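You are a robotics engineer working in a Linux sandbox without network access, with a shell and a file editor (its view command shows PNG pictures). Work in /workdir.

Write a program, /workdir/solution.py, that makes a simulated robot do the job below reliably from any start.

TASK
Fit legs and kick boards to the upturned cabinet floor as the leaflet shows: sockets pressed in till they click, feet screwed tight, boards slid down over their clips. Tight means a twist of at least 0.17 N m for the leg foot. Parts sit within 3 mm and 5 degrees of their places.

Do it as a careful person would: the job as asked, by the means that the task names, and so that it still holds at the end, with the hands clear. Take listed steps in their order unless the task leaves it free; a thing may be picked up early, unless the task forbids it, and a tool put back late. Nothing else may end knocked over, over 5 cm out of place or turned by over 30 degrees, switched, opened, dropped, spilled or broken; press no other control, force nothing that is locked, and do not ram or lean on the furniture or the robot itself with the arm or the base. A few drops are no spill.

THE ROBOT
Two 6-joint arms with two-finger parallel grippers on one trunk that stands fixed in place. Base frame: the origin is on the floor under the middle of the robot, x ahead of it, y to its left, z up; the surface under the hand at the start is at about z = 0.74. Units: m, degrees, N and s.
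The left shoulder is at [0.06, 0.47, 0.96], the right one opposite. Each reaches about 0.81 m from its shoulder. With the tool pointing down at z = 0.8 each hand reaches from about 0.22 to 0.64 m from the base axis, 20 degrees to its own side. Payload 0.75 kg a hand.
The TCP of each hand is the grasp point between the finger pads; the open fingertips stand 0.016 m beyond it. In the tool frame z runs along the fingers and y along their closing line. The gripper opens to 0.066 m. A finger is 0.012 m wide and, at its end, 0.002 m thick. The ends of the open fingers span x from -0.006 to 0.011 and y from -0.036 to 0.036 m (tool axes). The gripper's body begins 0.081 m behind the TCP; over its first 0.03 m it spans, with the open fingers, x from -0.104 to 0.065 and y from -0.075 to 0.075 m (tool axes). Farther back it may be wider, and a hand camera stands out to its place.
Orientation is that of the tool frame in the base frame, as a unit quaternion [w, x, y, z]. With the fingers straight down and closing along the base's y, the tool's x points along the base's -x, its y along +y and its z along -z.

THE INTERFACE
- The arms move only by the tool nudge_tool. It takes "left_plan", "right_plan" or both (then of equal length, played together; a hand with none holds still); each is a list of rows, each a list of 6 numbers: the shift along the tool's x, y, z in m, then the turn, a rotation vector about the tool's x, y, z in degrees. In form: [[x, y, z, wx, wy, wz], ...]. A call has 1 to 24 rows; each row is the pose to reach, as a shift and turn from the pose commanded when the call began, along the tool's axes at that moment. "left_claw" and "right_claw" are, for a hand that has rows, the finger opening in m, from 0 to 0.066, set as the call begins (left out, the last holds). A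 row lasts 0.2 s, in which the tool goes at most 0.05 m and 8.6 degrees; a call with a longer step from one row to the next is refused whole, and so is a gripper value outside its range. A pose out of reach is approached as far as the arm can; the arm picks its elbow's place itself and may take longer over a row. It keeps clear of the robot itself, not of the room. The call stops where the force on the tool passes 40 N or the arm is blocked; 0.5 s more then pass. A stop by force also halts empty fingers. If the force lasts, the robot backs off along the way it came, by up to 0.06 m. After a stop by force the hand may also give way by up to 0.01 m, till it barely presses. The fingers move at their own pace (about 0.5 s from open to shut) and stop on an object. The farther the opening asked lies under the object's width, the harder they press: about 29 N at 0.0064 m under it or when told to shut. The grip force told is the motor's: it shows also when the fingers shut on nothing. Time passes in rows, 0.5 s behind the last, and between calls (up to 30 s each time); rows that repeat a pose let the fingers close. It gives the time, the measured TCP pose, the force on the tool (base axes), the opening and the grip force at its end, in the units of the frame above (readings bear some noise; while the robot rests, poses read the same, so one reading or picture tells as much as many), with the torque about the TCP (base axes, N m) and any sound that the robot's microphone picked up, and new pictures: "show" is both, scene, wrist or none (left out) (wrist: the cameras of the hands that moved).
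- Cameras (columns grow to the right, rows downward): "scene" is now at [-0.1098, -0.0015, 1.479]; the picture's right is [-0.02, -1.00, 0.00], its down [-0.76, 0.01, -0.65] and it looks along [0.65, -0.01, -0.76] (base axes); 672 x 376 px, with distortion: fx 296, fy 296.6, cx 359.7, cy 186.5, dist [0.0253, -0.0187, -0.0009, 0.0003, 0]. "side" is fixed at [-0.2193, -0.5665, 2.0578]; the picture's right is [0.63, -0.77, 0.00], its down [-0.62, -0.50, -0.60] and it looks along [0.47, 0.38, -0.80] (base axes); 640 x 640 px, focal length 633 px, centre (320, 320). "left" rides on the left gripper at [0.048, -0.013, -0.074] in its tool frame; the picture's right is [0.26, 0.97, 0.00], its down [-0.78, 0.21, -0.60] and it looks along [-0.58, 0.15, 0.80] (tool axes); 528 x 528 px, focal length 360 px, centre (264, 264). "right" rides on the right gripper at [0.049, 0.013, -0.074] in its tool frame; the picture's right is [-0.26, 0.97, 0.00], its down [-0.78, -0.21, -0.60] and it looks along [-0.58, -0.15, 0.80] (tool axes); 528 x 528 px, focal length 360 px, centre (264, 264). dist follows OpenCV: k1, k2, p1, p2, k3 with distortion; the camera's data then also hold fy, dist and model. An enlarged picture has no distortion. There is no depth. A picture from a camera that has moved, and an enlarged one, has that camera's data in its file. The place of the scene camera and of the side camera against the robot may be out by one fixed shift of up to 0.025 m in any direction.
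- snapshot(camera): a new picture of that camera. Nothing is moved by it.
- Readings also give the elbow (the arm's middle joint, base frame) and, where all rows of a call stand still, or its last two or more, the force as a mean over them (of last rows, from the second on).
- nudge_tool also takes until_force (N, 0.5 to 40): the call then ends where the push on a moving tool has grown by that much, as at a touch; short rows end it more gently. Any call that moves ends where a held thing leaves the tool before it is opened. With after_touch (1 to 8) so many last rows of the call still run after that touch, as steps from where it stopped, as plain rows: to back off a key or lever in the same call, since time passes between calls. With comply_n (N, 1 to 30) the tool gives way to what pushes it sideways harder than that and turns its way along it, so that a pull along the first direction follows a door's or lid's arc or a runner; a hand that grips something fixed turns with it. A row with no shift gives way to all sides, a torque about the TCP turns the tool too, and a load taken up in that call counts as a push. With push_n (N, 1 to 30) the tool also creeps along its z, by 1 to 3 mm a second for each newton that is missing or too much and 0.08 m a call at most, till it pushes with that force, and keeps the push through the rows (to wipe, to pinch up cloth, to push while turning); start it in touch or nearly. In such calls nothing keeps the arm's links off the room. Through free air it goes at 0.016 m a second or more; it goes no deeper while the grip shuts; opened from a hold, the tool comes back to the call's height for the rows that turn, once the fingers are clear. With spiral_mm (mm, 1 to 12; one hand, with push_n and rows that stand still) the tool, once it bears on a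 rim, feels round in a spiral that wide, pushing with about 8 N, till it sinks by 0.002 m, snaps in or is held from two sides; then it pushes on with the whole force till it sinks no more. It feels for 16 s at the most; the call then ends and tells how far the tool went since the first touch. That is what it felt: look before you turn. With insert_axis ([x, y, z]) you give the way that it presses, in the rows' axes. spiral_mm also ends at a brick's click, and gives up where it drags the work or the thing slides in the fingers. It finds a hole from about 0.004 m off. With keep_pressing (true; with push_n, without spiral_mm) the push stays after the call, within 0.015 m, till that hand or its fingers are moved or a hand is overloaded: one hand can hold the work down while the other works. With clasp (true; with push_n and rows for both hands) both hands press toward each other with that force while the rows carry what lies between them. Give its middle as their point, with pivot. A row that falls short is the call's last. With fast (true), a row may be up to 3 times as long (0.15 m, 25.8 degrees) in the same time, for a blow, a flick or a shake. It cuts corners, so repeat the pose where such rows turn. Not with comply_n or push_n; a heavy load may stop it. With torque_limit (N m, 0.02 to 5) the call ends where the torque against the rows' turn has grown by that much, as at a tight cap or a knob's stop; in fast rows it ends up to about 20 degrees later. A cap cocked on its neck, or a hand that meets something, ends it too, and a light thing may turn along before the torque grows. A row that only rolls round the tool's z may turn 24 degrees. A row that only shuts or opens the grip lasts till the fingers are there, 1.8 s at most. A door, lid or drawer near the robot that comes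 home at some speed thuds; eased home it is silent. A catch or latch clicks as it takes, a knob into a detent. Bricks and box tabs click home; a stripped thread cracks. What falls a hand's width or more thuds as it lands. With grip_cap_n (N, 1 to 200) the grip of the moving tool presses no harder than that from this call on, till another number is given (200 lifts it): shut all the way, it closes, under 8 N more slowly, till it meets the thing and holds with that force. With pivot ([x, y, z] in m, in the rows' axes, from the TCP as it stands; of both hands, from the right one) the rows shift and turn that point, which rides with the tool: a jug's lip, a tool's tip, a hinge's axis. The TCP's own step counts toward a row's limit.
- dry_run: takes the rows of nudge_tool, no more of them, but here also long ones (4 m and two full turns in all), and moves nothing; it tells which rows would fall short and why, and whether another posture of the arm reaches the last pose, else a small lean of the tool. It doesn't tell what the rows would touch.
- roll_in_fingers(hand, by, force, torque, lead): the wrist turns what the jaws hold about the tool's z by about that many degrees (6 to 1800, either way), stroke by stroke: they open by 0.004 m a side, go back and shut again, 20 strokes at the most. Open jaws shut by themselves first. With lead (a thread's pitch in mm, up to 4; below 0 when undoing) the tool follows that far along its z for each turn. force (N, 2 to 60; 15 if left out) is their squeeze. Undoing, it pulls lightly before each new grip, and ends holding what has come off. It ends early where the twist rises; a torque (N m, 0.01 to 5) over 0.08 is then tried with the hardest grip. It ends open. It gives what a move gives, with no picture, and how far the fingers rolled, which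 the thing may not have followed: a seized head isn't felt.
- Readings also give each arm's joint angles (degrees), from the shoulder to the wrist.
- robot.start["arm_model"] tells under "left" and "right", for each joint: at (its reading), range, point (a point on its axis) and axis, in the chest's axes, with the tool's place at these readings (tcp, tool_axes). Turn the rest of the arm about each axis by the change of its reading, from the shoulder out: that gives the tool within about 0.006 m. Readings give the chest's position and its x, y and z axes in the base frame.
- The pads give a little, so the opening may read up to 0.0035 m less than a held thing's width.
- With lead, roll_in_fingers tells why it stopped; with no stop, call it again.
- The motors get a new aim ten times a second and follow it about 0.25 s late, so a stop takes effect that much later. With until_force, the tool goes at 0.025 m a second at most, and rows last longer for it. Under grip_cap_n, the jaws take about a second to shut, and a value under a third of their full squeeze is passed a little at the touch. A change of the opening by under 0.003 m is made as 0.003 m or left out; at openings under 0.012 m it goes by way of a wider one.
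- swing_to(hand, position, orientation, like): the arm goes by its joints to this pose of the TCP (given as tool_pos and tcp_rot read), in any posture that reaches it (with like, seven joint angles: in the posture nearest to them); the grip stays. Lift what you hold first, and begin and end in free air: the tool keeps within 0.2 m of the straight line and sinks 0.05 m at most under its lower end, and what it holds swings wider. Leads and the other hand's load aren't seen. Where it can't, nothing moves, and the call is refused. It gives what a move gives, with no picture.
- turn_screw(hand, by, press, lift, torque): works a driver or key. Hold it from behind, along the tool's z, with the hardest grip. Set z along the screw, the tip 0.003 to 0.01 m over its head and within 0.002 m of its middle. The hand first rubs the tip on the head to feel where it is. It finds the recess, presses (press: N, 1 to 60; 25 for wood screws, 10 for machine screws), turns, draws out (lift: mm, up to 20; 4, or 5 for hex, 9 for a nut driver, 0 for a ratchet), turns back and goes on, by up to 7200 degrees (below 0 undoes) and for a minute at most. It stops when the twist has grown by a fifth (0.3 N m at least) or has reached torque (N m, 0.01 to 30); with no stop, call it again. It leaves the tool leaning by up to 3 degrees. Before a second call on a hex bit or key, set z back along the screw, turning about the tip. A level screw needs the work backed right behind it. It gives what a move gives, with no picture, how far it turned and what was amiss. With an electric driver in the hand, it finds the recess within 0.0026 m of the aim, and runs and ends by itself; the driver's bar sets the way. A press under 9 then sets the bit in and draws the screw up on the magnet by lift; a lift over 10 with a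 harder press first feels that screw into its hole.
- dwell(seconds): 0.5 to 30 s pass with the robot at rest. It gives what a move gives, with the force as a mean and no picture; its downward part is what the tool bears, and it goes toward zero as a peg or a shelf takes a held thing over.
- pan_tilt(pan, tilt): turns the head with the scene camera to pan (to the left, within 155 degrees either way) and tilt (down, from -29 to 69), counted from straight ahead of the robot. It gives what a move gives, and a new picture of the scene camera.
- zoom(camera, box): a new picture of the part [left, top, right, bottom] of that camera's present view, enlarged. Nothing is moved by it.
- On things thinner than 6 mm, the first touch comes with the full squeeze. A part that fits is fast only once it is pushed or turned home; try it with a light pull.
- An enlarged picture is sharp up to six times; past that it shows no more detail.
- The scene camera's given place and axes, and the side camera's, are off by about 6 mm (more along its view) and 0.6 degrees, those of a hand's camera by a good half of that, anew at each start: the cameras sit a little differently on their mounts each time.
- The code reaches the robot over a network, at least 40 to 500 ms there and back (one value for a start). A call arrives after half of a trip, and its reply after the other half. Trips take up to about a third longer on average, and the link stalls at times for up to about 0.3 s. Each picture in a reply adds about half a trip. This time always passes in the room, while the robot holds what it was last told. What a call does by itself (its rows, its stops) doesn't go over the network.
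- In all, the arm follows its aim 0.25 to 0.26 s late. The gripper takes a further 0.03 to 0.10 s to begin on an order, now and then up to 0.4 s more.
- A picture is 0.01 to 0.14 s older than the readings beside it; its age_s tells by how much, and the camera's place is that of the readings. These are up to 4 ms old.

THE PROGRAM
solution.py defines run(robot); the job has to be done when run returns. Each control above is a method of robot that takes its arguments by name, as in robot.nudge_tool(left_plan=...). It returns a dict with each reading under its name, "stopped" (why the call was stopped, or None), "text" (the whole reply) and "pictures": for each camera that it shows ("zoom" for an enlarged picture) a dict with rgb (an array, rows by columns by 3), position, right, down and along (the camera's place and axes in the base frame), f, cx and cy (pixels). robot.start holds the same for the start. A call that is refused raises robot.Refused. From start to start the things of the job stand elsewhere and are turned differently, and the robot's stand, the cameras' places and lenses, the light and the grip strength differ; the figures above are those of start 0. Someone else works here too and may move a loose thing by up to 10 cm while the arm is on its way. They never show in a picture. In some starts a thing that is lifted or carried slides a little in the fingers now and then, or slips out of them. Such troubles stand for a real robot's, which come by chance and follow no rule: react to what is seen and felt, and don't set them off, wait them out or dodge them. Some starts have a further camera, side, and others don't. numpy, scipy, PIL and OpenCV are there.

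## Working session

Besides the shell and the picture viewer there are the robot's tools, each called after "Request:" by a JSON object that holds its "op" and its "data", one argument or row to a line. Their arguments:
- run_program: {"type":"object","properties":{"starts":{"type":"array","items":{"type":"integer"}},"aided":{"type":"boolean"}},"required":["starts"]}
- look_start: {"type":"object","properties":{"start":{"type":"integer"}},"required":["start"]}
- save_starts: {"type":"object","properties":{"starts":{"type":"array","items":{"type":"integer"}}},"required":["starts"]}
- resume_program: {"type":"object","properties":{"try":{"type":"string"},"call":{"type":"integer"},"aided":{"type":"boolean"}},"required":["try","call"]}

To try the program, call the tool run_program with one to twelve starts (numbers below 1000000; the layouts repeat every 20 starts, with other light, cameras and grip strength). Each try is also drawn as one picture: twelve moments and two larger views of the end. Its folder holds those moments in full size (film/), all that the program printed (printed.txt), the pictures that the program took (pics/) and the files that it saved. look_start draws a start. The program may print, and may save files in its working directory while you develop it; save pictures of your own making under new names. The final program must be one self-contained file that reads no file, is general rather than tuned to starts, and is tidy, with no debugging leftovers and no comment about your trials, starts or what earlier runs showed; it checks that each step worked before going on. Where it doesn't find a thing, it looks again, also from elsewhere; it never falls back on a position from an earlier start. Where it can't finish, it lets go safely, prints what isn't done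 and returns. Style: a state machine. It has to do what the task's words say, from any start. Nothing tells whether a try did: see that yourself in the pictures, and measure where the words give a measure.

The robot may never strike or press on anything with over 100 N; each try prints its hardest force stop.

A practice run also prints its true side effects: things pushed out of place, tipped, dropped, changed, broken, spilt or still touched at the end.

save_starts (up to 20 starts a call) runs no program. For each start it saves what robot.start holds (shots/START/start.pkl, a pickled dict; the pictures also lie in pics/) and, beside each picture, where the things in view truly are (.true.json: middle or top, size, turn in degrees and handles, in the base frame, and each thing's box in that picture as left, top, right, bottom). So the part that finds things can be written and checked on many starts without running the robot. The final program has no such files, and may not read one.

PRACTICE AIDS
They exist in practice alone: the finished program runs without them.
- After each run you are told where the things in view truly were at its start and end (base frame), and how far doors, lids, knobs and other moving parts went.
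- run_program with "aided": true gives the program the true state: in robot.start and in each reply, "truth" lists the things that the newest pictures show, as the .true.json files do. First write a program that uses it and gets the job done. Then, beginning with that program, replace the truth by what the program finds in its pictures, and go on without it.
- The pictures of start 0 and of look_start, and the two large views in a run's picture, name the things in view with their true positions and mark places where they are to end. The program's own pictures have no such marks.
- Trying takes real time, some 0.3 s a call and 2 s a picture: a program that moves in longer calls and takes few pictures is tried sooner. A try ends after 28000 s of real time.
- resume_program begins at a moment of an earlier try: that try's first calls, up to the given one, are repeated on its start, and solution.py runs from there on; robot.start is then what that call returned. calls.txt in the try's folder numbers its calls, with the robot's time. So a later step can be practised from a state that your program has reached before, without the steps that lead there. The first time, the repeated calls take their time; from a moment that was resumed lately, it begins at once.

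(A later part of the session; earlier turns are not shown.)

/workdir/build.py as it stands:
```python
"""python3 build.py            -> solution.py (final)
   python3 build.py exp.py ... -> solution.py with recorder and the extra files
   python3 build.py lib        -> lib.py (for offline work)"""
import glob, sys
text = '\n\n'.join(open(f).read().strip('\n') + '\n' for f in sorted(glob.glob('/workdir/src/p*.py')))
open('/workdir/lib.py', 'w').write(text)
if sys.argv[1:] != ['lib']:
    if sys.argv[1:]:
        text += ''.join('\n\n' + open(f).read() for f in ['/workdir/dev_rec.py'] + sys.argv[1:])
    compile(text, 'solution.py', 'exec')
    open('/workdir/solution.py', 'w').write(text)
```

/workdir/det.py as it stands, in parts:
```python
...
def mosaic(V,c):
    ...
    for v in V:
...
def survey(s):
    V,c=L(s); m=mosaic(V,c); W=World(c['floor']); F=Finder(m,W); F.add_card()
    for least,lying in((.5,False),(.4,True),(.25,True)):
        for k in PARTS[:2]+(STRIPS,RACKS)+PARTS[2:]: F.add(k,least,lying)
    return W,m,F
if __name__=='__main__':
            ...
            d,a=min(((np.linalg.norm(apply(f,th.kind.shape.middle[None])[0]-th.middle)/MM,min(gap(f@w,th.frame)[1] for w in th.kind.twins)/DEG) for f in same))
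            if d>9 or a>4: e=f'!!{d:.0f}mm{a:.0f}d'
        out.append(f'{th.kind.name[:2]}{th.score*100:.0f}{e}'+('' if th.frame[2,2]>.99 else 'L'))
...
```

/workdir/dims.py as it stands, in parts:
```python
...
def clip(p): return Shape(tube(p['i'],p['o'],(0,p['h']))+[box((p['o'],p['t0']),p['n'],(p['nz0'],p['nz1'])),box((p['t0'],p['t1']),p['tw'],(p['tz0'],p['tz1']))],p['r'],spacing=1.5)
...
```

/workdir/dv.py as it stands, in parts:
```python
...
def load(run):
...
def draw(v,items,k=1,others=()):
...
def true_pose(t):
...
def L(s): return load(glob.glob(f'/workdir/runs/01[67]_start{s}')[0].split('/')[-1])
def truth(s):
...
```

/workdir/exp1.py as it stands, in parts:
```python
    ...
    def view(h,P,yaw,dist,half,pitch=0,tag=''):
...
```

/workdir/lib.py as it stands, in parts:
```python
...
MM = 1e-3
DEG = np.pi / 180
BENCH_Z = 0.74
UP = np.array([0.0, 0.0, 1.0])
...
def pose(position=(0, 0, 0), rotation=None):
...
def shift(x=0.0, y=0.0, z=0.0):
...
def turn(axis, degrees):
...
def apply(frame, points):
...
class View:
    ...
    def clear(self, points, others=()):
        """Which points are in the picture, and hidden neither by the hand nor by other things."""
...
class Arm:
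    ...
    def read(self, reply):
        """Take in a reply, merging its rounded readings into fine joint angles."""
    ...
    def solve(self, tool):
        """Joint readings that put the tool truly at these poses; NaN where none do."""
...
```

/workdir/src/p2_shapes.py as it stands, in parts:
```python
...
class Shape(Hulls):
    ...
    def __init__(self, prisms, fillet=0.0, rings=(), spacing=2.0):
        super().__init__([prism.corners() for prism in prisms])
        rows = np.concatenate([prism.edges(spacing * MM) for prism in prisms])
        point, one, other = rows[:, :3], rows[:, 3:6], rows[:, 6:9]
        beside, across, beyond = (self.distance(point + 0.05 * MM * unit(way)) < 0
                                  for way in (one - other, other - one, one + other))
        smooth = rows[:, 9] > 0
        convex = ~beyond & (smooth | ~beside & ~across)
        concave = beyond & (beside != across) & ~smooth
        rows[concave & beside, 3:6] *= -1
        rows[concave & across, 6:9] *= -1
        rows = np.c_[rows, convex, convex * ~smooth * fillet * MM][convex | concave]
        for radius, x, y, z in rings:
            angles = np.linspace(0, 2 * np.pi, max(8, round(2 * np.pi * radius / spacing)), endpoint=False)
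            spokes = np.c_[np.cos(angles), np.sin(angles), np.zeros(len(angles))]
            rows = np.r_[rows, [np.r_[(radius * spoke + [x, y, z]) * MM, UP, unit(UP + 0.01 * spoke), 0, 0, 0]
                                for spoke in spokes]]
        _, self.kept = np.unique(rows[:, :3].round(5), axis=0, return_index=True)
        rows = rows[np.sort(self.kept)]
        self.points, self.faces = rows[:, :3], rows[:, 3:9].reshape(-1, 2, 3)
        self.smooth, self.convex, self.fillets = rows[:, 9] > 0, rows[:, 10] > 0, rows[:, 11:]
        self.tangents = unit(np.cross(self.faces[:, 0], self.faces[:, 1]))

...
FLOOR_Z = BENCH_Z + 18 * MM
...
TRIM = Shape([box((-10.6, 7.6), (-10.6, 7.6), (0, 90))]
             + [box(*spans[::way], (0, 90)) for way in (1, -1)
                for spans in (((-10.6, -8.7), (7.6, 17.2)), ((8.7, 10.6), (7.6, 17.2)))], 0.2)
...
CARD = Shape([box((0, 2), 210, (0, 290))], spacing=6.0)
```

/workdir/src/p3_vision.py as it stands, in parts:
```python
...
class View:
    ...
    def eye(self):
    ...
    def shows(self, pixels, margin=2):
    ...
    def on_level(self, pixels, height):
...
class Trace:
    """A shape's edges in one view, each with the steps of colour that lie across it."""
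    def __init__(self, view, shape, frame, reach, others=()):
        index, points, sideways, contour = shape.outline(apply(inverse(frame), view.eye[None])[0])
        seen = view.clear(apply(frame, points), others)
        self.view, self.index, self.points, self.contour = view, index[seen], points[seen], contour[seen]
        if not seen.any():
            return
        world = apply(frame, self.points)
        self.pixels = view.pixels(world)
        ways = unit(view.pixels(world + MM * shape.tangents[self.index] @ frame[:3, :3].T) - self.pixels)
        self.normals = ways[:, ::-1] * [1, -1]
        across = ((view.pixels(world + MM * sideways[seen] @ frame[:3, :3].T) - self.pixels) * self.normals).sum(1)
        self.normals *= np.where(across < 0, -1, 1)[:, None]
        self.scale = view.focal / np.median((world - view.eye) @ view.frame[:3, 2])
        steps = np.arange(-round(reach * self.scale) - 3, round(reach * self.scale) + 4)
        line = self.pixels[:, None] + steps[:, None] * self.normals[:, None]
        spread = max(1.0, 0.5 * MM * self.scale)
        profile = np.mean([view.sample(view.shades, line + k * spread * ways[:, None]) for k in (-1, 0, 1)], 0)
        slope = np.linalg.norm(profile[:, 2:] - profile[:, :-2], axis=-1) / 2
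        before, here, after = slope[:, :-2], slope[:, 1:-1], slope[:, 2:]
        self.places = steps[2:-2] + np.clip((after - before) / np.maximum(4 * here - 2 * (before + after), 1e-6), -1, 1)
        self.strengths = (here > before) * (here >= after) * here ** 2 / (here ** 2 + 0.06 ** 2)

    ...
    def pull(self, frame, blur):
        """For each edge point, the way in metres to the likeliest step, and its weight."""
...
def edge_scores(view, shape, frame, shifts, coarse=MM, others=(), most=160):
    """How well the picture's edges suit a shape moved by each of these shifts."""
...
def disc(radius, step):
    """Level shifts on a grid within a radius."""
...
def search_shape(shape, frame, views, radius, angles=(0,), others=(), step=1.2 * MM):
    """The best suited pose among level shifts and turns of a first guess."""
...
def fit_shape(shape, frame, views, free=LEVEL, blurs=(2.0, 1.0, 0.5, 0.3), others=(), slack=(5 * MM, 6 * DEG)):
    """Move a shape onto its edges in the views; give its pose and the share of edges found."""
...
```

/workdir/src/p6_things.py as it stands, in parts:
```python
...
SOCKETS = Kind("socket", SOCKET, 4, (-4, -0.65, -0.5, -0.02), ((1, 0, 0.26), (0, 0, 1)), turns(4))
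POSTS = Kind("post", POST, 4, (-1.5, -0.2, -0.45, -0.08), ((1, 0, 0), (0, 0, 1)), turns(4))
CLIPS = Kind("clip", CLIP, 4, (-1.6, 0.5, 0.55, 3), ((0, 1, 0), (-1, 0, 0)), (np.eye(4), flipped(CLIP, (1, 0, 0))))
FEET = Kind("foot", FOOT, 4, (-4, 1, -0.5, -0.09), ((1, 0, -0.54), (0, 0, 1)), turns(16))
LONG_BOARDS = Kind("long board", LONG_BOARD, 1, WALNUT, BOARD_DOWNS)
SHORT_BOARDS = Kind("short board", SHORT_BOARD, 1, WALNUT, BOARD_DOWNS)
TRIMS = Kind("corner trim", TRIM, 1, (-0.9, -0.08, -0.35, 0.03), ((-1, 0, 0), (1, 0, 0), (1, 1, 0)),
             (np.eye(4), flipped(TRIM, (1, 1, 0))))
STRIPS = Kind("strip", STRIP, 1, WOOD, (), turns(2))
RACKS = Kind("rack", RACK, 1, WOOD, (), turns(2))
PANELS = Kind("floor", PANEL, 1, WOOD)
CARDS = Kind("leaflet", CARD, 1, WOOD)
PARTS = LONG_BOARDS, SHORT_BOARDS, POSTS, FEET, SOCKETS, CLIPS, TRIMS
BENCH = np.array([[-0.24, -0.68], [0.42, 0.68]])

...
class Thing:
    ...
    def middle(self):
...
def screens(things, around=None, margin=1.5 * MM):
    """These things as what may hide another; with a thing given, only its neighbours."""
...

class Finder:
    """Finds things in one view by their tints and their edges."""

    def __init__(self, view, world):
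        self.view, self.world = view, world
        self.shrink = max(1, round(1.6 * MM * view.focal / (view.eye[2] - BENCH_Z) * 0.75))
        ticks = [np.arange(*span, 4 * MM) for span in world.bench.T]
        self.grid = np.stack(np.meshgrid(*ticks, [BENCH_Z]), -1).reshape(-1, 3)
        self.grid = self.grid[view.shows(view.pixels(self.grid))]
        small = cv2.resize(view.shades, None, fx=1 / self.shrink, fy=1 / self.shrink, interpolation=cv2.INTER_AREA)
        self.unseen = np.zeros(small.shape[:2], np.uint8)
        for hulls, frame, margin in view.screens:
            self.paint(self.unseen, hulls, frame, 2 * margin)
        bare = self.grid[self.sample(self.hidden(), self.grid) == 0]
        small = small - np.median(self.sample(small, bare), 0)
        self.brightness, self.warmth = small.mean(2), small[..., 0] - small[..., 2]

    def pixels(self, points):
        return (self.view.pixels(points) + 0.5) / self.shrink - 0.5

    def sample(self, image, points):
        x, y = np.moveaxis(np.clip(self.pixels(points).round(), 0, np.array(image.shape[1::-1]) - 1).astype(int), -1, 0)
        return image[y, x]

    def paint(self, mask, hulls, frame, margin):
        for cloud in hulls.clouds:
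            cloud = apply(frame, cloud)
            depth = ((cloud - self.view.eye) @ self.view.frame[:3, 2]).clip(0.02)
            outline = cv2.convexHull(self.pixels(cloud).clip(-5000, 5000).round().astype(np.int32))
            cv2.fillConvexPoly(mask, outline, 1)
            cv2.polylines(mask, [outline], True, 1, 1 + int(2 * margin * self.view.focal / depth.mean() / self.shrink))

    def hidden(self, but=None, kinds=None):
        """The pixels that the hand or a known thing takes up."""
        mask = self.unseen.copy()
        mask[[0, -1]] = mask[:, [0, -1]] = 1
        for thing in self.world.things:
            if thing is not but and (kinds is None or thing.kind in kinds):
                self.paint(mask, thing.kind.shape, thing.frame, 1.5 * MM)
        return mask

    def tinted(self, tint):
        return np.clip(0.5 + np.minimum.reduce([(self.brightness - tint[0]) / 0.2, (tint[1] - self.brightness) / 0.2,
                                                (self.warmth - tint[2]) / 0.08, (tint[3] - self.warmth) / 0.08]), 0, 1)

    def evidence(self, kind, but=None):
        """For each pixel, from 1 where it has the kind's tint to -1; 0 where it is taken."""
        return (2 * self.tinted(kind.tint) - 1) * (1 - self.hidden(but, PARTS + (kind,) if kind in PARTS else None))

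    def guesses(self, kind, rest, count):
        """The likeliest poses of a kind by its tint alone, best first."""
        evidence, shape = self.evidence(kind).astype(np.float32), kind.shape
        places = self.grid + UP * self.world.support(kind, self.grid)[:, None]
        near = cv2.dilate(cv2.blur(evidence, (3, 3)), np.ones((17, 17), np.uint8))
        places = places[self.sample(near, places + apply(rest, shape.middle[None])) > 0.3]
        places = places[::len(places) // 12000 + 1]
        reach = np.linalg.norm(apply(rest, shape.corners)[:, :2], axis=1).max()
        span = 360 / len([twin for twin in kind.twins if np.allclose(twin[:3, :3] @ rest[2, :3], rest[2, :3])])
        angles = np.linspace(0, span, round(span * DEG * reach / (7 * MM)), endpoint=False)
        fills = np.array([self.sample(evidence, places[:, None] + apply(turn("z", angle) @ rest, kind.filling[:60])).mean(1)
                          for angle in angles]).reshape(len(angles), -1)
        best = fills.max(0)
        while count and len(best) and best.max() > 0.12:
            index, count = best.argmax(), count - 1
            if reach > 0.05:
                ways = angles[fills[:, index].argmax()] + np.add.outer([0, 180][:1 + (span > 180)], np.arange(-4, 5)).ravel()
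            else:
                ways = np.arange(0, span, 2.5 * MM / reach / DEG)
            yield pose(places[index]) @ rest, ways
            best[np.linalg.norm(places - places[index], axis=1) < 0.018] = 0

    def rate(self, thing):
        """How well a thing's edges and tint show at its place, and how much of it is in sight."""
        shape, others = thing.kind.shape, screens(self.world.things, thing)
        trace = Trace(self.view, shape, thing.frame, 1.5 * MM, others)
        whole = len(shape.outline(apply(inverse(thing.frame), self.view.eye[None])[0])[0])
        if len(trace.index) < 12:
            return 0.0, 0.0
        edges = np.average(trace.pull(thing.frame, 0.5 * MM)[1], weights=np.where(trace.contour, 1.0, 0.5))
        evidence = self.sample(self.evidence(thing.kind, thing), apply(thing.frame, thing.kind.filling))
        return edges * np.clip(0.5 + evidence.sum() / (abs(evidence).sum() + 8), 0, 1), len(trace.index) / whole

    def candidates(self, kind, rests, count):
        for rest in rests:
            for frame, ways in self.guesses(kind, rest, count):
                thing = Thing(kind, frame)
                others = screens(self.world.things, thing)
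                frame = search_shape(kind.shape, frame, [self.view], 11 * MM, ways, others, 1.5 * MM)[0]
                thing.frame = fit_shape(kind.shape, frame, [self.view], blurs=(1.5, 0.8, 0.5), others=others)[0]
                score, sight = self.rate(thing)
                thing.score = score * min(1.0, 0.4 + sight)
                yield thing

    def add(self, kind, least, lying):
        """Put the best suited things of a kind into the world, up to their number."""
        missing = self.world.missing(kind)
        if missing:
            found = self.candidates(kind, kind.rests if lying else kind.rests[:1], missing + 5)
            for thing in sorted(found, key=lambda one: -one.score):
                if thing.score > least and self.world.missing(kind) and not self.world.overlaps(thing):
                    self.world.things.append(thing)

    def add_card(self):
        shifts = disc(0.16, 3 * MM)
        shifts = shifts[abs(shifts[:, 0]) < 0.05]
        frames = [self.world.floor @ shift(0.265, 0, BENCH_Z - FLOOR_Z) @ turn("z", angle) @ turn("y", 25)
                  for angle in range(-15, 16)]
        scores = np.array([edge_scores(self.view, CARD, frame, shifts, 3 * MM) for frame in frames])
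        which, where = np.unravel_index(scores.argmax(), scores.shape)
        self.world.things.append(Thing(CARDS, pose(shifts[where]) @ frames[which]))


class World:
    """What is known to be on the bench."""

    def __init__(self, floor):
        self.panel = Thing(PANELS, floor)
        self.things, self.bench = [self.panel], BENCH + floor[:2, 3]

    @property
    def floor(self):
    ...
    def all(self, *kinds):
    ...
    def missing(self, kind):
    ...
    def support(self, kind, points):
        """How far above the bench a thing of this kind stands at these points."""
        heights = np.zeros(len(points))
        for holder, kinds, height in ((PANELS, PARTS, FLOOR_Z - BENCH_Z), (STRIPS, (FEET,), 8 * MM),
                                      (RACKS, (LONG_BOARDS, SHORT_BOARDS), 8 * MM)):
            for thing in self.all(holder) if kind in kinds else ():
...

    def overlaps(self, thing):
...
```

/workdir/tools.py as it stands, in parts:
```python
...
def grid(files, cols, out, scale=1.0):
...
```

View /workdir/tmp/a.png

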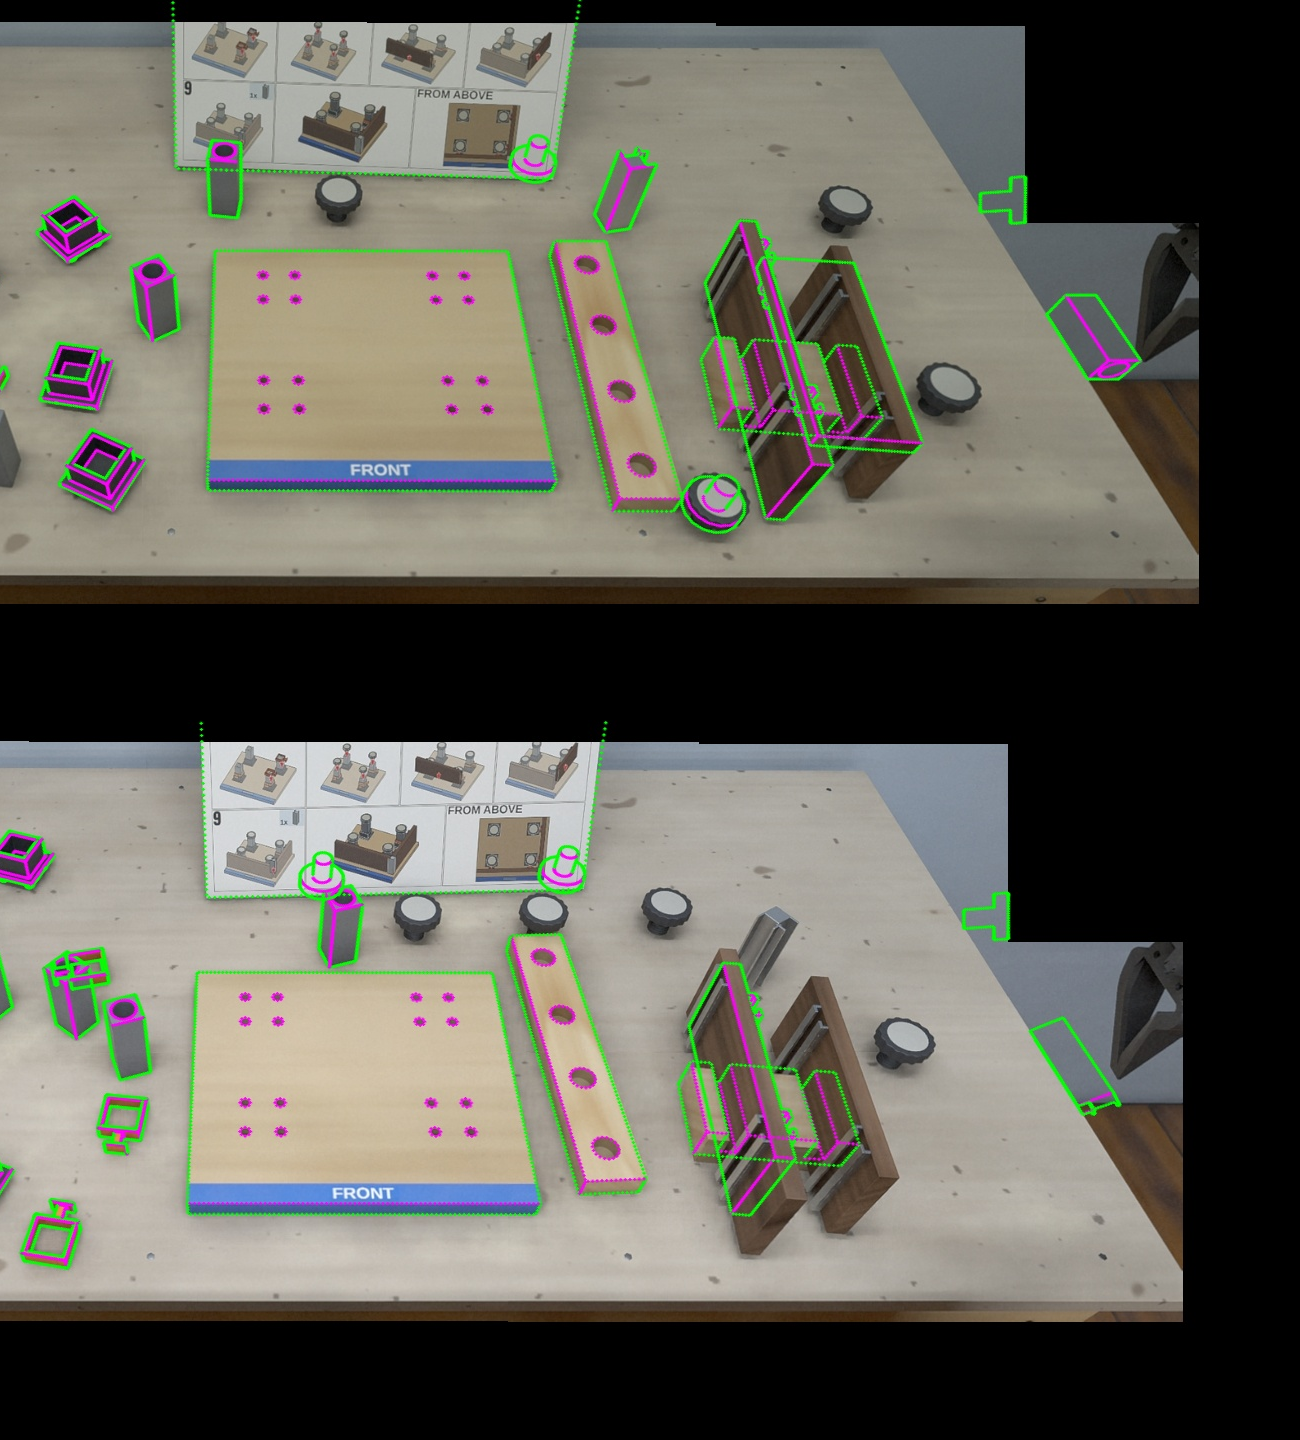

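```bash
cd /workdir; python3 - <<'E'
p='/workdir/src/p6_things.py'; s=open(p).read()
a=s.index('class Finder:'); b=s.index('class World:')
s=s[:a]+'''class Finder:
    """Finds things in one view by their tints and their edges."""

    def __init__(self, view, world):
        self.view, self.world = view, world
        self.shrink = max(1, round(1.2 * MM * view.focal / (view.eye[2] - BENCH_Z)))
        ticks = [np.arange(*span, 4 * MM) for span in world.bench.T]
        self.grid = np.stack(np.meshgrid(*ticks, [BENCH_Z]), -1).reshape(-1, 3)
        self.grid = self.grid[view.shows(view.pixels(self.grid))]
        small = cv2.resize(view.shades, None, fx=1 / self.shrink, fy=1 / self.shrink, interpolation=cv2.INTER_AREA)
        pixels = (np.moveaxis(np.indices(small.shape[:2])[::-1], 0, -1) + 0.5) * self.shrink - 0.5
        ground = view.on_level(pixels, BENCH_Z)[..., :2]
        self.unseen = ((ground < world.bench[0]) | (ground > world.bench[1])).any(-1).astype(np.uint8)
        self.unseen[[0, -1]] = self.unseen[:, [0, -1]] = 1
        for hulls, frame, margin in view.screens:
            self.paint(self.unseen, hulls, frame, 2 * margin)
        bare = self.grid[self.sample(self.hidden(world.things), self.grid) == 0]
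        small = small - np.median(self.sample(small, bare if len(bare) else self.grid), 0)
        self.brightness, self.warmth = small.mean(2), small[..., 0] - small[..., 2]

    def pixels(self, points):
        return (self.view.pixels(points) + 0.5) / self.shrink - 0.5

    def sample(self, image, points):
        x, y = np.moveaxis(np.clip(self.pixels(points).round(), 0, np.array(image.shape[1::-1]) - 1).astype(int), -1, 0)
        return image[y, x]

    def paint(self, mask, hulls, frame, margin):
        for cloud in hulls.clouds:
            cloud = apply(frame, cloud)
            depth = ((cloud - self.view.eye) @ self.view.frame[:3, 2]).clip(0.02)
            outline = cv2.convexHull(self.pixels(cloud).clip(-5000, 5000).round().astype(np.int32))
            cv2.fillConvexPoly(mask, outline, 1)
            cv2.polylines(mask, [outline], True, 1, 1 + int(2 * margin * self.view.focal / depth.mean() / self.shrink))

    def hidden(self, things):
        """The pixels that are off the bench, or taken up by the hand or by these things."""
        mask = self.unseen.copy()
        for thing in things:
            self.paint(mask, thing.kind.shape, thing.frame, 1.5 * MM)
        return mask

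    @functools.cache
    def tinted(self, tint):
        """For each pixel, from 1 where it has this tint to -1."""
        return np.clip(np.minimum.reduce([(self.brightness - tint[0]) / 0.1, (tint[1] - self.brightness) / 0.1,
                                          (self.warmth - tint[2]) / 0.04, (tint[3] - self.warmth) / 0.04]), -1, 1)

    def evidence(self, kind, but=None):
        things = self.world.all(CARDS, *PARTS) if kind in PARTS else self.world.things
        return self.tinted(kind.tint) * (1 - self.hidden([thing for thing in things if thing is not but]))

    def guesses(self, kind, rest, evidence, count):
        """The likeliest rough poses of a kind that rests in this way."""
        shape = kind.shape
        places = self.grid + UP * self.world.support(kind, self.grid)[:, None]
        near = cv2.dilate(cv2.blur(evidence, (3, 3)), np.ones((17, 17), np.uint8))
        places = places[self.sample(near, places + apply(rest, shape.middle[None])) > 0.3]
        reach = np.linalg.norm(apply(rest, shape.corners)[:, :2], axis=1).max()
        span = 360 / len([twin for twin in kind.twins if np.allclose(twin[:3, :3] @ rest[2, :3], rest[2, :3])])
        angles = np.linspace(0, span, round(span * DEG * reach / (6 * MM)), endpoint=False)
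        cells = np.unique((places[:, :2] // 0.12) @ [1, 100], return_inverse=True)[1]
        fills, groups = [], []
        for k, angle in enumerate(angles):
            points = apply(turn("z", angle) @ rest, kind.filling)
            fill = self.sample(evidence, places[:, None] + points[:10]).mean(1)
            fill[fill > -0.1] = self.sample(evidence, places[fill > -0.1, None] + points[10:]).mean(1)
            fills.append(fill)
            groups += [(fill[cells == cell].max(), k, cell) for cell in np.unique(cells[fill > 0.1])]
        rows = []
        for best, k, cell in sorted(groups)[-400:]:
            chosen = (cells == cell) & (fills[k] > max(0.1, best - 0.45))
            centre = places[chosen].mean(0)
            edges = edge_scores(self.view, shape, pose(centre) @ turn("z", angles[k]) @ rest, places[chosen] - centre, 3 * MM)
            rows += list(np.c_[edges * (1 + fills[k][chosen]), np.full(len(edges), angles[k]), places[chosen]])
        rows = np.reshape(rows, (-1, 5))
        while count and len(rows):
            _, angle, *place = rows[rows[:, 0].argmax()]
            yield pose(place) @ turn("z", angle) @ rest, 2 * MM / reach / DEG
            alike = abs((rows[:, 1] - angle + span / 2) % span - span / 2) < 50
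            rows, count = rows[~alike | (np.linalg.norm(rows[:, 2:] - place, axis=1) > 0.016)], count - 1

    def rate(self, thing, evidence=None):
        """Score how well a thing shows at its place; give how much of it is in sight, and the edges it explains."""
        shape, others = thing.kind.shape, screens(self.world.things, thing)
        trace = Trace(self.view, shape, thing.frame, 1.5 * MM, others)
        thing.score = 0.0
        if len(trace.index) < 12:
            return 0.0, 0.0
        weights, trust = trace.pull(thing.frame, 0.5 * MM)[1], np.where(trace.contour, 1.0, 0.5)
        evidence = self.evidence(thing.kind, thing) if evidence is None else evidence
        votes = self.sample(evidence, apply(thing.frame, thing.kind.filling))
        tint = np.clip(0.4 + votes.sum() / (abs(votes).sum() + 12), 0, 1)
        thing.score = tint * np.average(weights, weights=trust) * min(1.0, 0.5 + trace.sight)
        return trace.sight, (tint * weights - 0.3) @ trust * shape.spacing

    def candidates(self, kind, lying):
        evidence = self.evidence(kind).astype(np.float32)
        count = 4 + self.world.missing(kind) * (4 if kind in (CLIPS, TRIMS) else 1)
        for rest in kind.rests if lying else kind.rests[:1]:
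            for frame, angle in self.guesses(kind, rest, evidence, count):
                thing = Thing(kind, frame)
                others = screens(self.world.things, thing)
                frame = search_shape(kind.shape, frame, [self.view], 6.1 * MM, (-angle, 0, angle), others, 1.5 * MM)[0]
                thing.frame = fit_shape(kind.shape, frame, [self.view], blurs=(1.5, 0.8, 0.5), others=others)[0]
                yield self.rate(thing, evidence)[1] * (1.15 if rest is kind.rests[0] else 1), thing

    def add(self, kinds, least, lying=False):
        """Put the best suited things of these kinds into the world, up to their numbers."""
        found = [one for kind in kinds if self.world.missing(kind) for one in self.candidates(kind, lying)]
        for _, thing in sorted(found, key=lambda one: -one[0]):
            if self.world.missing(thing.kind) and not self.world.overlaps(thing):
                self.rate(thing)
                if thing.score > least:
                    self.world.things.append(thing)

    def add_card(self):
        shifts = disc(0.16, 3 * MM)
        shifts = shifts[abs(shifts[:, 0]) < 0.05]
        frames = [self.world.floor @ shift(0.265, 0, BENCH_Z - FLOOR_Z) @ turn("z", angle) @ turn("y", 25)
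                  for angle in range(-15, 16)]
        scores = np.array([edge_scores(self.view, CARD, frame, shifts, 3 * MM) for frame in frames])
        which, where = np.unravel_index(scores.argmax(), scores.shape)
        self.world.things.append(Thing(CARDS, pose(shifts[where]) @ frames[which]))

    def complete(self):
        """Look for all that is missing: first for what shows clearly, then for the rest."""
        if self.world.missing(CARDS):
            self.add_card()
        self.add((STRIPS,), 0.15)
        self.add((RACKS,), 0.1)
        self.add(PARTS[:2], 0.35, lying=True)
        for least, lying in ((0.58, False), (0.45, True), (0.33, True)):
            self.add(PARTS, least, lying)


'''+s[b:]
open(p,'w').write(s)
p='/workdir/src/p3_vision.py'; s=open(p).read()
s=s.replace("        if not seen.any():\n            return\n","        self.sight = seen.sum() / max(1, len(seen))\n        if not seen.any():\n            return\n")
open(p,'w').write(s)
p='/workdir/src/p2_shapes.py'; s=open(p).read()
s=s.replace("        rows = np.concatenate([prism.edges(spacing * MM)","        self.spacing = spacing\n        rows = np.concatenate([prism.edges(spacing * MM)").replace("_, self.kept = np.unique","_, kept = np.unique").replace("np.sort(self.kept)","np.sort(kept)")
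open(p,'w').write(s)
p='/workdir/det.py'; s=open(p).read()
a=s.index("; F.add_card()"); b=s.index("    return W,m,F")
s=s[:a]+"; F.complete()\n"+s[b:]
open(p,'w').write(s)
E
cat > par.sh <<'E'
#!/bin/bash
# par.sh script.py args... : runs the script on two halves of the args
export OMP_NUM_THREADS=1 OPENBLAS_NUM_THREADS=1
s=$1; shift; a=(); b=(); i=0
for x in "$@"; do if (( i % 2 )); then b+=($x); else a+=($x); fi; i=$((i+1)); done
python3 $s "${a[@]}" > tmp/o1 2>&1 & python3 $s "${b[@]}" > tmp/o2 2>&1; wait; cat tmp/o1 tmp/o2
E
chmod +x par.sh; python3 build.py lib; ./par.sh det.py 0 1 2 14 6 17
```

```text
0 50s st60 ra79 lo69 sh54 so74 so76 so72 so69 cl70 cl67 fo84 cl70 po81 fo82 po71 po71 fo87 po74 fo85 cl60 co39!!298mm95dL MISSING []
2 24s st56 ra12 lo56 sh52 so72 so72 so67 so64 po79 cl67 fo84 cl64 po74 po73 fo82 fo80 po77 fo80 cl59 cl59 co61 MISSING []
6 35s st55 ra57 sh70 lo73 so80 so70 cl76 so68 po82 po81 cl68 po85 fo86 cl71 cl67 po73 fo88 fo84 fo84 so76 co37!!249mm86d MISSING []
1 16s st31 ra25 lo71 sh58 so74 cl79 so69 co71 so69 so69 po84 cl73 cl71 po81 cl67 po75 po72 fo88 fo88 fo69 fo59 MISSING []
14 41s st54 sh63!!4mm90dL lo48!!12mm0d so79 so65 so66 cl72 po81 po81 so64 fo84 po75 cl69 fo82 po72 cl62 cl67 fo85 fo65L co39!!90mm73d MISSING ['rack']
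17 24s st56 ra16 lo59 sh61 so73 so75 cl73 so66 cl71 cl71 co65!!8mm4d so63 fo84 po75 po74 po81 po73 fo79 fo79 fo70 cl66 MISSING []
```

```bash
cd /workdir; python3 -c "
from tools import *
grid([np.array(Image.open(f'tmp/det{s}.jpg'))[130:680,1350:2100] for s in (0,6,14,2)],2,'tmp/a.png',1)"
```

```text
(no output)
```

View /workdir/tmp/a.png

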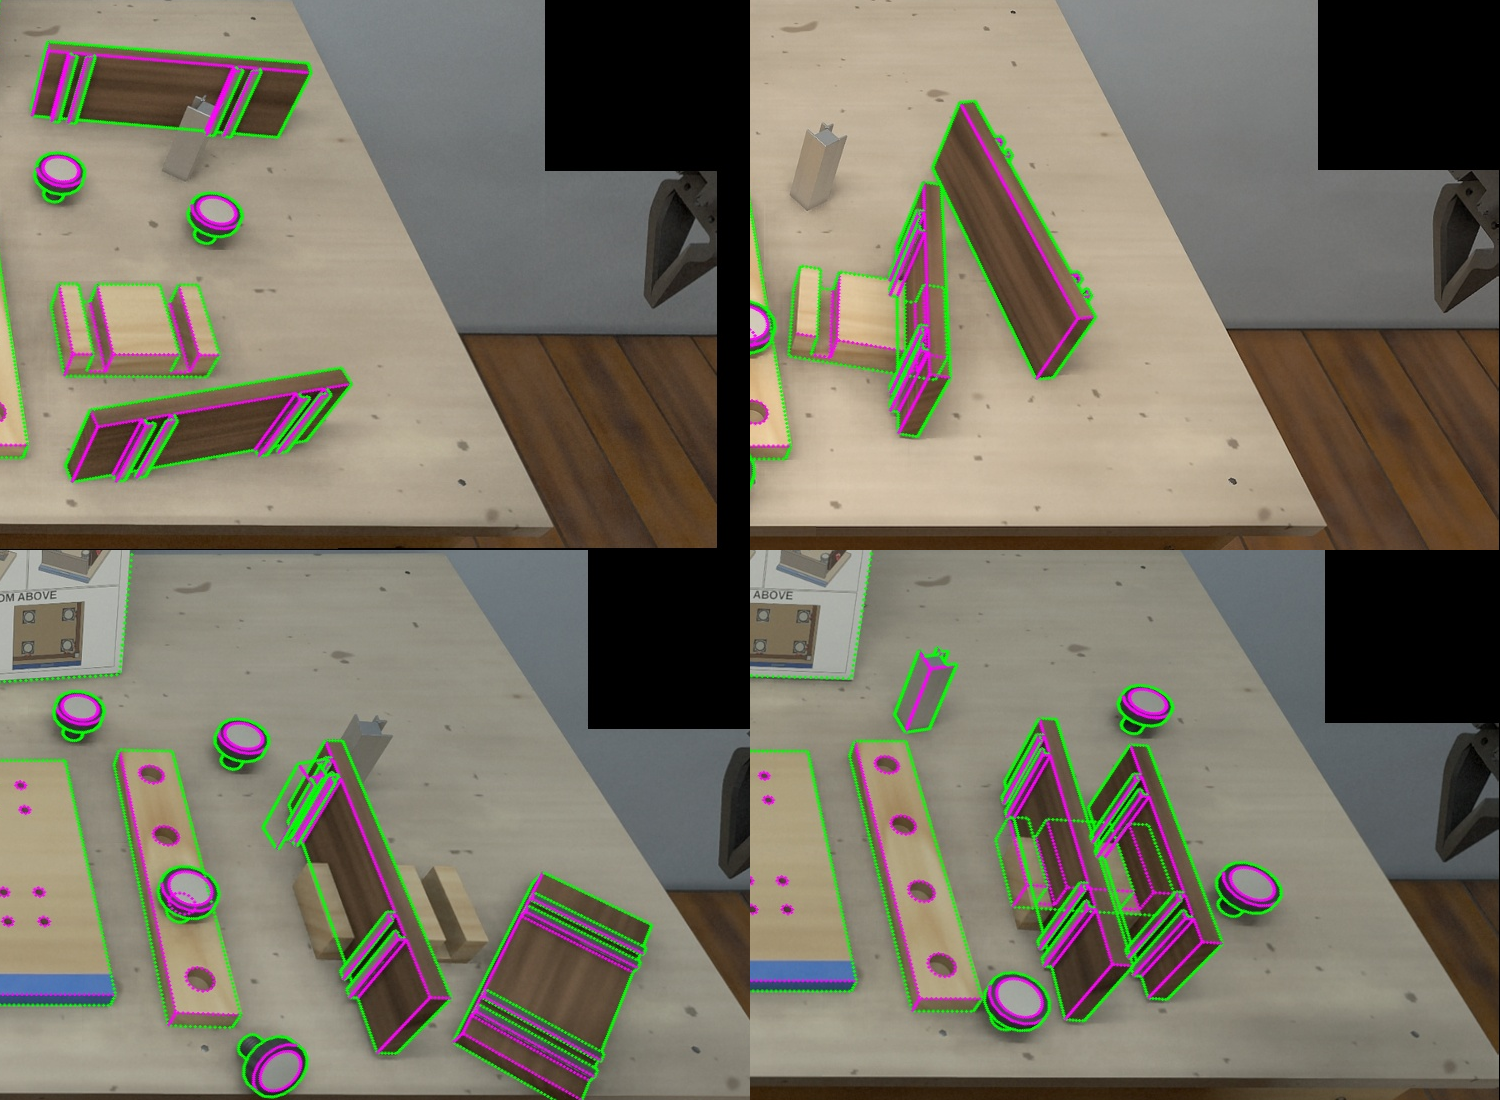

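```bash
cd /workdir; python3 - <<'E'
p='/workdir/src/p6_things.py'; s=open(p).read()
old=s[s.index("        bare = self.grid[self.sample(self.hidden(world.things)"):s.index("        self.brightness, self.warmth =")]
s=s.replace(old,'''        small = small - self.bench_shade(small)
''')
s=s.replace('''    def pixels(self, points):
        return (self.view.pixels(points) + 0.5)''','''    def bench_shade(self, small):
        """The bench's own colour at each pixel, as a smooth surface."""
        y, x = np.indices(small.shape[:2]) / max(small.shape) - 0.5
        terms = np.dstack([x ** i * y ** j for i in range(4) for j in range(4 - i)]).astype(np.float32)
        bare = self.grid[self.sample(self.hidden(self.world.things), self.grid) == 0][::5]
        if len(bare) < 100:
            return np.median(small, (0, 1))
        known, shades = self.sample(terms, bare), self.sample(small, bare)
        level = np.median(shades, 0)
        misses = shades - level
        for width in (0.3, 0.15, 0.1, 0.07):
            weighted = known.T * np.exp(-(misses.mean(1) / width) ** 2 - (misses.std(1) / 0.04) ** 2)
            factors = np.linalg.solve(weighted @ known + 0.02 * np.eye(known.shape[1]), weighted @ (shades - level))
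            misses = shades - level - known @ factors
        return level + terms @ factors

    def pixels(self, points):
        return (self.view.pixels(points) + 0.5)''')
s=s.replace('''        self.add((RACKS,), 0.1)
        self.add(PARTS[:2], 0.35, lying=True)
''','''        self.add(BOARDS, 0.35, lying=True)
        self.add((RACKS,), 0.15)
''')
s=s.replace("PARTS = LONG_BOARDS, SHORT_BOARDS, POSTS, FEET, SOCKETS, CLIPS, TRIMS","BOARDS = LONG_BOARDS, SHORT_BOARDS\nPARTS = *BOARDS, POSTS, FEET, SOCKETS, CLIPS, TRIMS")
s=s.replace('''((PANELS, PARTS, FLOOR_Z - BENCH_Z), (STRIPS, (FEET,), 8 * MM),
                                      (RACKS, (LONG_BOARDS, SHORT_BOARDS), 8 * MM)):''','''((PANELS, PARTS, FLOOR_Z - BENCH_Z), (STRIPS, (FEET,), POCKET)):''')
s=s.replace("BENCH = np.array(","POCKET = 8 * MM\nBENCH = np.array(")
s=s.replace('''        for rest in kind.rests if lying else kind.rests[:1]:
''','''        upright = [kind.rests[0]] + [shift(z=POCKET) @ kind.rests[0]] * (kind in BOARDS)
        for rest in upright + kind.rests[1:] * lying:
''').replace("(1.15 if rest is kind.rests[0] else 1)","(1.15 if rest[2, 2] > 0.9 else 1)")
open(p,'w').write(s)
E
python3 build.py lib; cat > tmp/t.py <<'E'
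import sys; sys.path.insert(0,'/workdir')
from det import *
acc={}
for s in range(20):
    V,c=L(s); m=mosaic(V,c); W=World(c['floor']); F=Finder(m,W); th=[true_pose(t)+(t['name'],) for t in truth(s) if t['tilt']<5]
    for S,f,n in th:
        if n not in('corner trim','leg post'): continue
        f,sc=search_shape(S,f,[m],.009); w=apply(f,(TRIMS if S is TRIM else POSTS).filling); w=w[m.clear(w,[(a,b,3*MM) for a,b,_ in th if np.linalg.norm(b[:3,3]-f[:3,3])>.02])]
        b,wm=F.sample(F.brightness,w),F.sample(F.warmth,w); acc.setdefault(n,[]).append(np.c_[b,wm])
        if S is TRIM: print(s,round(sc,2),np.percentile(b,[10,50,90]),np.percentile(wm,[10,50,90]),end=' |' if s%2==0 else '\n')
print(np.percentile(np.concatenate(acc['leg post']),[2,10,50,90,98],axis=0).T)
E
python3 tmp/t.py
```

```text
0 0.33 [-0.3  -0.28 -0.27] [-0.24 -0.04 -0.03] |1 0.56 [-0.4  -0.38 -0.36] [-0.19 -0.04 -0.03]
2 0.38 [-0.37 -0.31 -0.24] [-0.24 -0.04 -0.03] |3 0.01 [-0.37 -0.36 -0.33] [-0.04 -0.03 -0.02]
4 0.46 [-0.52 -0.32 -0.3 ] [-0.12 -0.04 -0.03] |5 0.28 [-0.51 -0.45 -0.25] [-0.06  0.    0.04]
6 0.44 [-0.4  -0.3  -0.25] [-0.25  0.01  0.11] |7 0.49 [-0.8  -0.71 -0.27] [-0.26 -0.07 -0.04]
8 0.3 [-0.43 -0.36 -0.29] [-0.11 -0.03  0.01] |9 0.49 [-0.61 -0.43 -0.33] [-0.07 -0.03 -0.02]
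10 0.57 [-0.6  -0.47 -0.38] [-0.11 -0.05 -0.03] |11 0.47 [-0.47 -0.41 -0.33] [-0.07 -0.03  0.01]
12 0.35 [-0.6 -0.3 -0.2] [-0.08 -0.03  0.03] |13 0.4 [-0.35 -0.32 -0.28] [-0.14 -0.04 -0.03]
14 0.32 [-0.44 -0.42 -0.31] [-0.27 -0.03 -0.01] |15 0.37 [-0.61 -0.51 -0.4 ] [-0.06 -0.04 -0.02]
16 0.44 [-0.55 -0.5  -0.35] [-0.14 -0.07 -0.04] |17 0.52 [-0.85 -0.57 -0.39] [-0.16 -0.02 -0.  ]
18 0.06 [-0.28 -0.26 -0.25] [-0.05 -0.03 -0.02] |19 0.43 [-0.36 -0.26 -0.22] [-0.05 -0.03 -0.02]
[[-1.25 -1.02 -0.66 -0.52 -0.27]
 [-0.32 -0.3  -0.19 -0.14 -0.09]]
```

```bash
cd /workdir; sed -i 's/TRIM, 1, (-0.9, -0.08, -0.35, 0.03)/TRIM, 1, (-0.95, -0.15, -0.35, 0.12)/' src/p6_things.py; sed -i 's/if d>9 or a>4/if d>11 or a>4/' det.py; python3 build.py lib; ./par.sh det.py $(seq 0 19)
```

```text
0 49s st60 lo70 sh54 ra79 so74 so76 so72 so69 cl70 cl67 fo84 cl70 po81 fo82 po71 po71 fo87 po74 fo85 cl60 co37!!1020mm143dL MISSING []
2 29s st56 lo54 sh52!!12mm0d so72 so72 so67 so64 po79 cl67 fo84 cl64 po74 po73 fo82 fo80 po77 fo81 cl59 cl59 co61 MISSING ['rack']
4 24s st55 lo76 sh53!!13mm0d ra72 so73 so71 so65 so67 cl69 po83 po82 po74 cl63 fo81 cl62 fo83 fo85 cl62 fo87 po62 co46 MISSING []
6 36s st54 sh66 lo73 ra83 so80 so70 cl76 so68 po82 po81 cl68 po85 fo86 cl71 cl67 po73 fo88 fo84 fo84 so76 co69 MISSING []
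8 35s st36 lo62 sh67 ra70 so74 so72 so67 so64 cl66 po89 po81 po73!!4mm4d cl67 cl66 cl62 fo86 fo86 fo82 po76 fo80 co51!!259mm95dL MISSING []
10 21s st16 lo76 sh55 ra80 so76 so74 so72 co63 so62 cl68 po79 cl75 po86 cl67 po78 fo86 cl66 po74 fo88 fo89 fo85 MISSING []
12 38s st46 lo63 sh55 ra79 so83 so83 so78 so72 cl78 cl76 cl72 po89 po79 po87 cl66 fo85 po75 fo88 fo87 fo84 co52 MISSING []
14 43s st54 sh63!!4mm90dL lo51 so79 so65 so66 cl72 po81 po81 so64 fo84 po75 cl69 fo82 po72 cl62 cl67 fo85 fo65L co40!!1079mm118dL MISSING ['rack']
16 18s st59 lo65 sh54 ra59 so68 so67 so68 so65 cl71 po80 po80 po79 cl72 fo83 fo84 po73 fo82 cl63 fo82 cl62 co66 MISSING []
18 42s st54 sh62!!13mm1d lo65!!14mm1d ra69 so76 so68 so62 so59 po75 cl64 po81 fo83 po74 cl61 fo86 fo83 fo81 cl60 po73 co57!!326mm104dL cl55 MISSING []
1 17s st31 lo67 sh55 ra56 so74 cl79 so69 co71 so69 so69 po84 cl73 cl71 po81 cl67 po75 po72 fo88 fo88 fo69 fo59 MISSING []
3 44s st35 lo65 sh69!!16mm1d so70 so74 so74 so67 fo85 po84 po73 po84 fo87 cl65!!11mm1d cl61 fo79 cl65!!12mm2d cl60!!11mm0d fo81 po70 co61!!17mm0d MISSING ['rack']
5 45s st54 lo69 sh55 ra83 so76 so74 so67 so65 cl69 po77 po76 fo85 fo84 po73 cl69 cl63 po72 fo86 fo84 cl60 co36!!774mm90dL MISSING []
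7 34s st50 lo57 sh56 ra55 so76 so75 so74 so65 cl72 po83 cl68 po86 cl68 fo84 cl64 fo82 po72 fo87 fo86 po86 co46!!9mm32d MISSING []
9 33s st57 lo53 sh68 ra80 so78 so83 so71 cl77 so68 cl80 po82 fo87 po77 fo83 po74 fo84 fo86 po70 cl63 co56 cl69 MISSING []
11 26s st53 lo57 sh53 ra16 so86 so83 so83 cl76 cl79 so67 cl80 cl74 po81 po87 fo86 fo85 co72 po75 fo88 fo82 po88 MISSING []
13 36s st49 lo63 sh65 ra21 so77 so72 so71 so66 po80 cl71 fo85 fo86 cl65 po74 cl64 cl61 po68 fo82 co67 po65 fo62 MISSING []
15 44s st50 sh67 lo60 ra72 so72 so76 so65 so66 cl66 cl66 fo84 fo82 cl63 po73 po80 fo81 fo84 cl58 po66 po76 co54!!9mm5d MISSING []
17 29s st56 lo57 sh56 ra54 so73 so75 cl73 so66 cl71 cl71 co65!!8mm4d so63 fo84 po75 po74 po81 po73 fo79 fo79 fo69 cl66 MISSING []
19 34s st54 lo63 sh60 so84 so84 so79 so73 cl76 cl69 po79 po77 fo86 po77 po76 cl65 fo81 fo80 fo81 cl74 co55 MISSING ['rack']
```

```bash
cd /workdir; cat > tmp/t.py <<'E'
import sys; sys.path.insert(0,'/workdir')
from det import *
K={k.name:k for k in PARTS+(STRIPS,RACKS,PANELS,CARDS)}
def world(s,c):
    T=pickle.load(open(f'/workdir/tmp/world{s}.pkl','rb')); W=World(c['floor']); W.things+=[Thing(K[n],f) for n,f in T[1:]]; return W
ims=[]
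for s in (0,5,8,14,18,7,3,4):
    V,c=L(s); m=mosaic(V,c); W=world(s,c); bad=W.all(TRIMS)[0]; W.things.remove(bad); F=Finder(m,W)
    S,f=true_pose([t for t in truth(s) if t['name']=='corner trim'][0]); t=Thing(TRIMS,f); o=screens(W.things,t)
    f,sc=search_shape(S,f,[m],.02,others=o); t.frame=fit_shape(S,f,[m],blurs=(1.5,.8,.5),others=o)[0]; print(s,round(sc,2),F.rate(t),round(t.score,2),F.rate(bad),[(round(g),round(x.score,2),round(np.linalg.norm(x.middle-t.middle)/MM)) for g,x in F.candidates(TRIMS,False)])
    for th in(t,bad):
        x,y=m.pixels(th.middle).astype(int); ims.append(cv2.resize(np.pad(draw(m,[(S,th.frame)],others=o) if th is bad else m.rgb,((80,80),(80,80),(0,0)))[y+10:y+150,x+10:x+150],None,fx=1.7,fy=1.7))
grid(ims,8,'/workdir/tmp/a.png',1)
E
python3 tmp/t.py | sed 's/np.float64//g' | sed -E 's/([0-9]\.[0-9]{2})[0-9]+/\1/g'
```

```text
0 0.33 ((1.0), (98.54)) 0.53 ((1.0), (42.52)) [(-57, (0.04), 235), (-36, (0.13), 227), (-43, (0.08), 249), (-30, (0.22), 220), (-44, (0.08), 259), (-17, (0.26), 348), (-74, (0.09), 227), (-92, (0.05), 235)]
5 0.28 ((1.0), (137.29)) 0.49 ((1.0), (37.26)) [(-45, (0.07), 261), (-39, (0.12), 229), (-54, (0.07), 262), (12, (0.32), 208), (12, (0.32), 10), (-44, (0.07), 289), (157, (0.49), 0), (-1, (0.3), 10)]
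8 0.39 ((0.83), (116.03)) 0.63 ((0.74), (120.27)) [(-103, (0.19), 267), (-74, (0.22), 223), (-68, (0.23), 274), (-74, (0.23), 228), (-96, (0.19), 258), (-71, (0.2), 214), (-99, (0.19), 202), (-72, (0.22), 242)]
14 0.49 ((0.58), (102.36)) 0.72 ((1.0), (62.03)) [(-71, (0.1), 644), (-76, (0.08), 654), (-39, (0.17), 78), (-76, (0.09), 664), (-38, (0.18), 92), (-33, (0.12), 633), (-50, (0.05), 673), (-70, (0.1), 638)]
18 0.39 ((1.0), (122.13)) 0.63 ((0.73), (165.87)) [(-55, (0.03), 237), (-59, (0.03), 238), (-72, (0.04), 238), (-19, (0.2), 241), (-40, (0.06), 241), (140, (0.63), 0), (-43, (0.07), 236), (-130, (0.15), 390)]
7 0.56 ((0.65), (217.64)) 0.73 ((0.76), (103.41)) [(119, (0.46), 9), (69, (0.44), 8), (37, (0.34), 58), (8, (0.24), 40), (85, (0.45), 6), (53, (0.43), 29), (74, (0.39), 12), (80, (0.41), 19)]
3 0.42 ((0.89), (115.59)) 0.61 ((0.89), (115.53)) [(133, (0.61), 0), (-63, (0.23), 646), (15, (0.33), 648), (-8, (0.28), 744), (9, (0.31), 646), (-88, (0.21), 649), (-23, (0.26), 643), (-115, (0.17), 639)]
4 0.48 ((0.95), (125.13)) 0.45 ((0.95), (146.55)) [(169, (0.46), 2), (63, (0.37), 9), (142, (0.46), 7), (42, (0.37), 17), (93, (0.4), 10), (0, (0.3), 1), (21, (0.35), 12), (-76, (0.21), 388)]
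```

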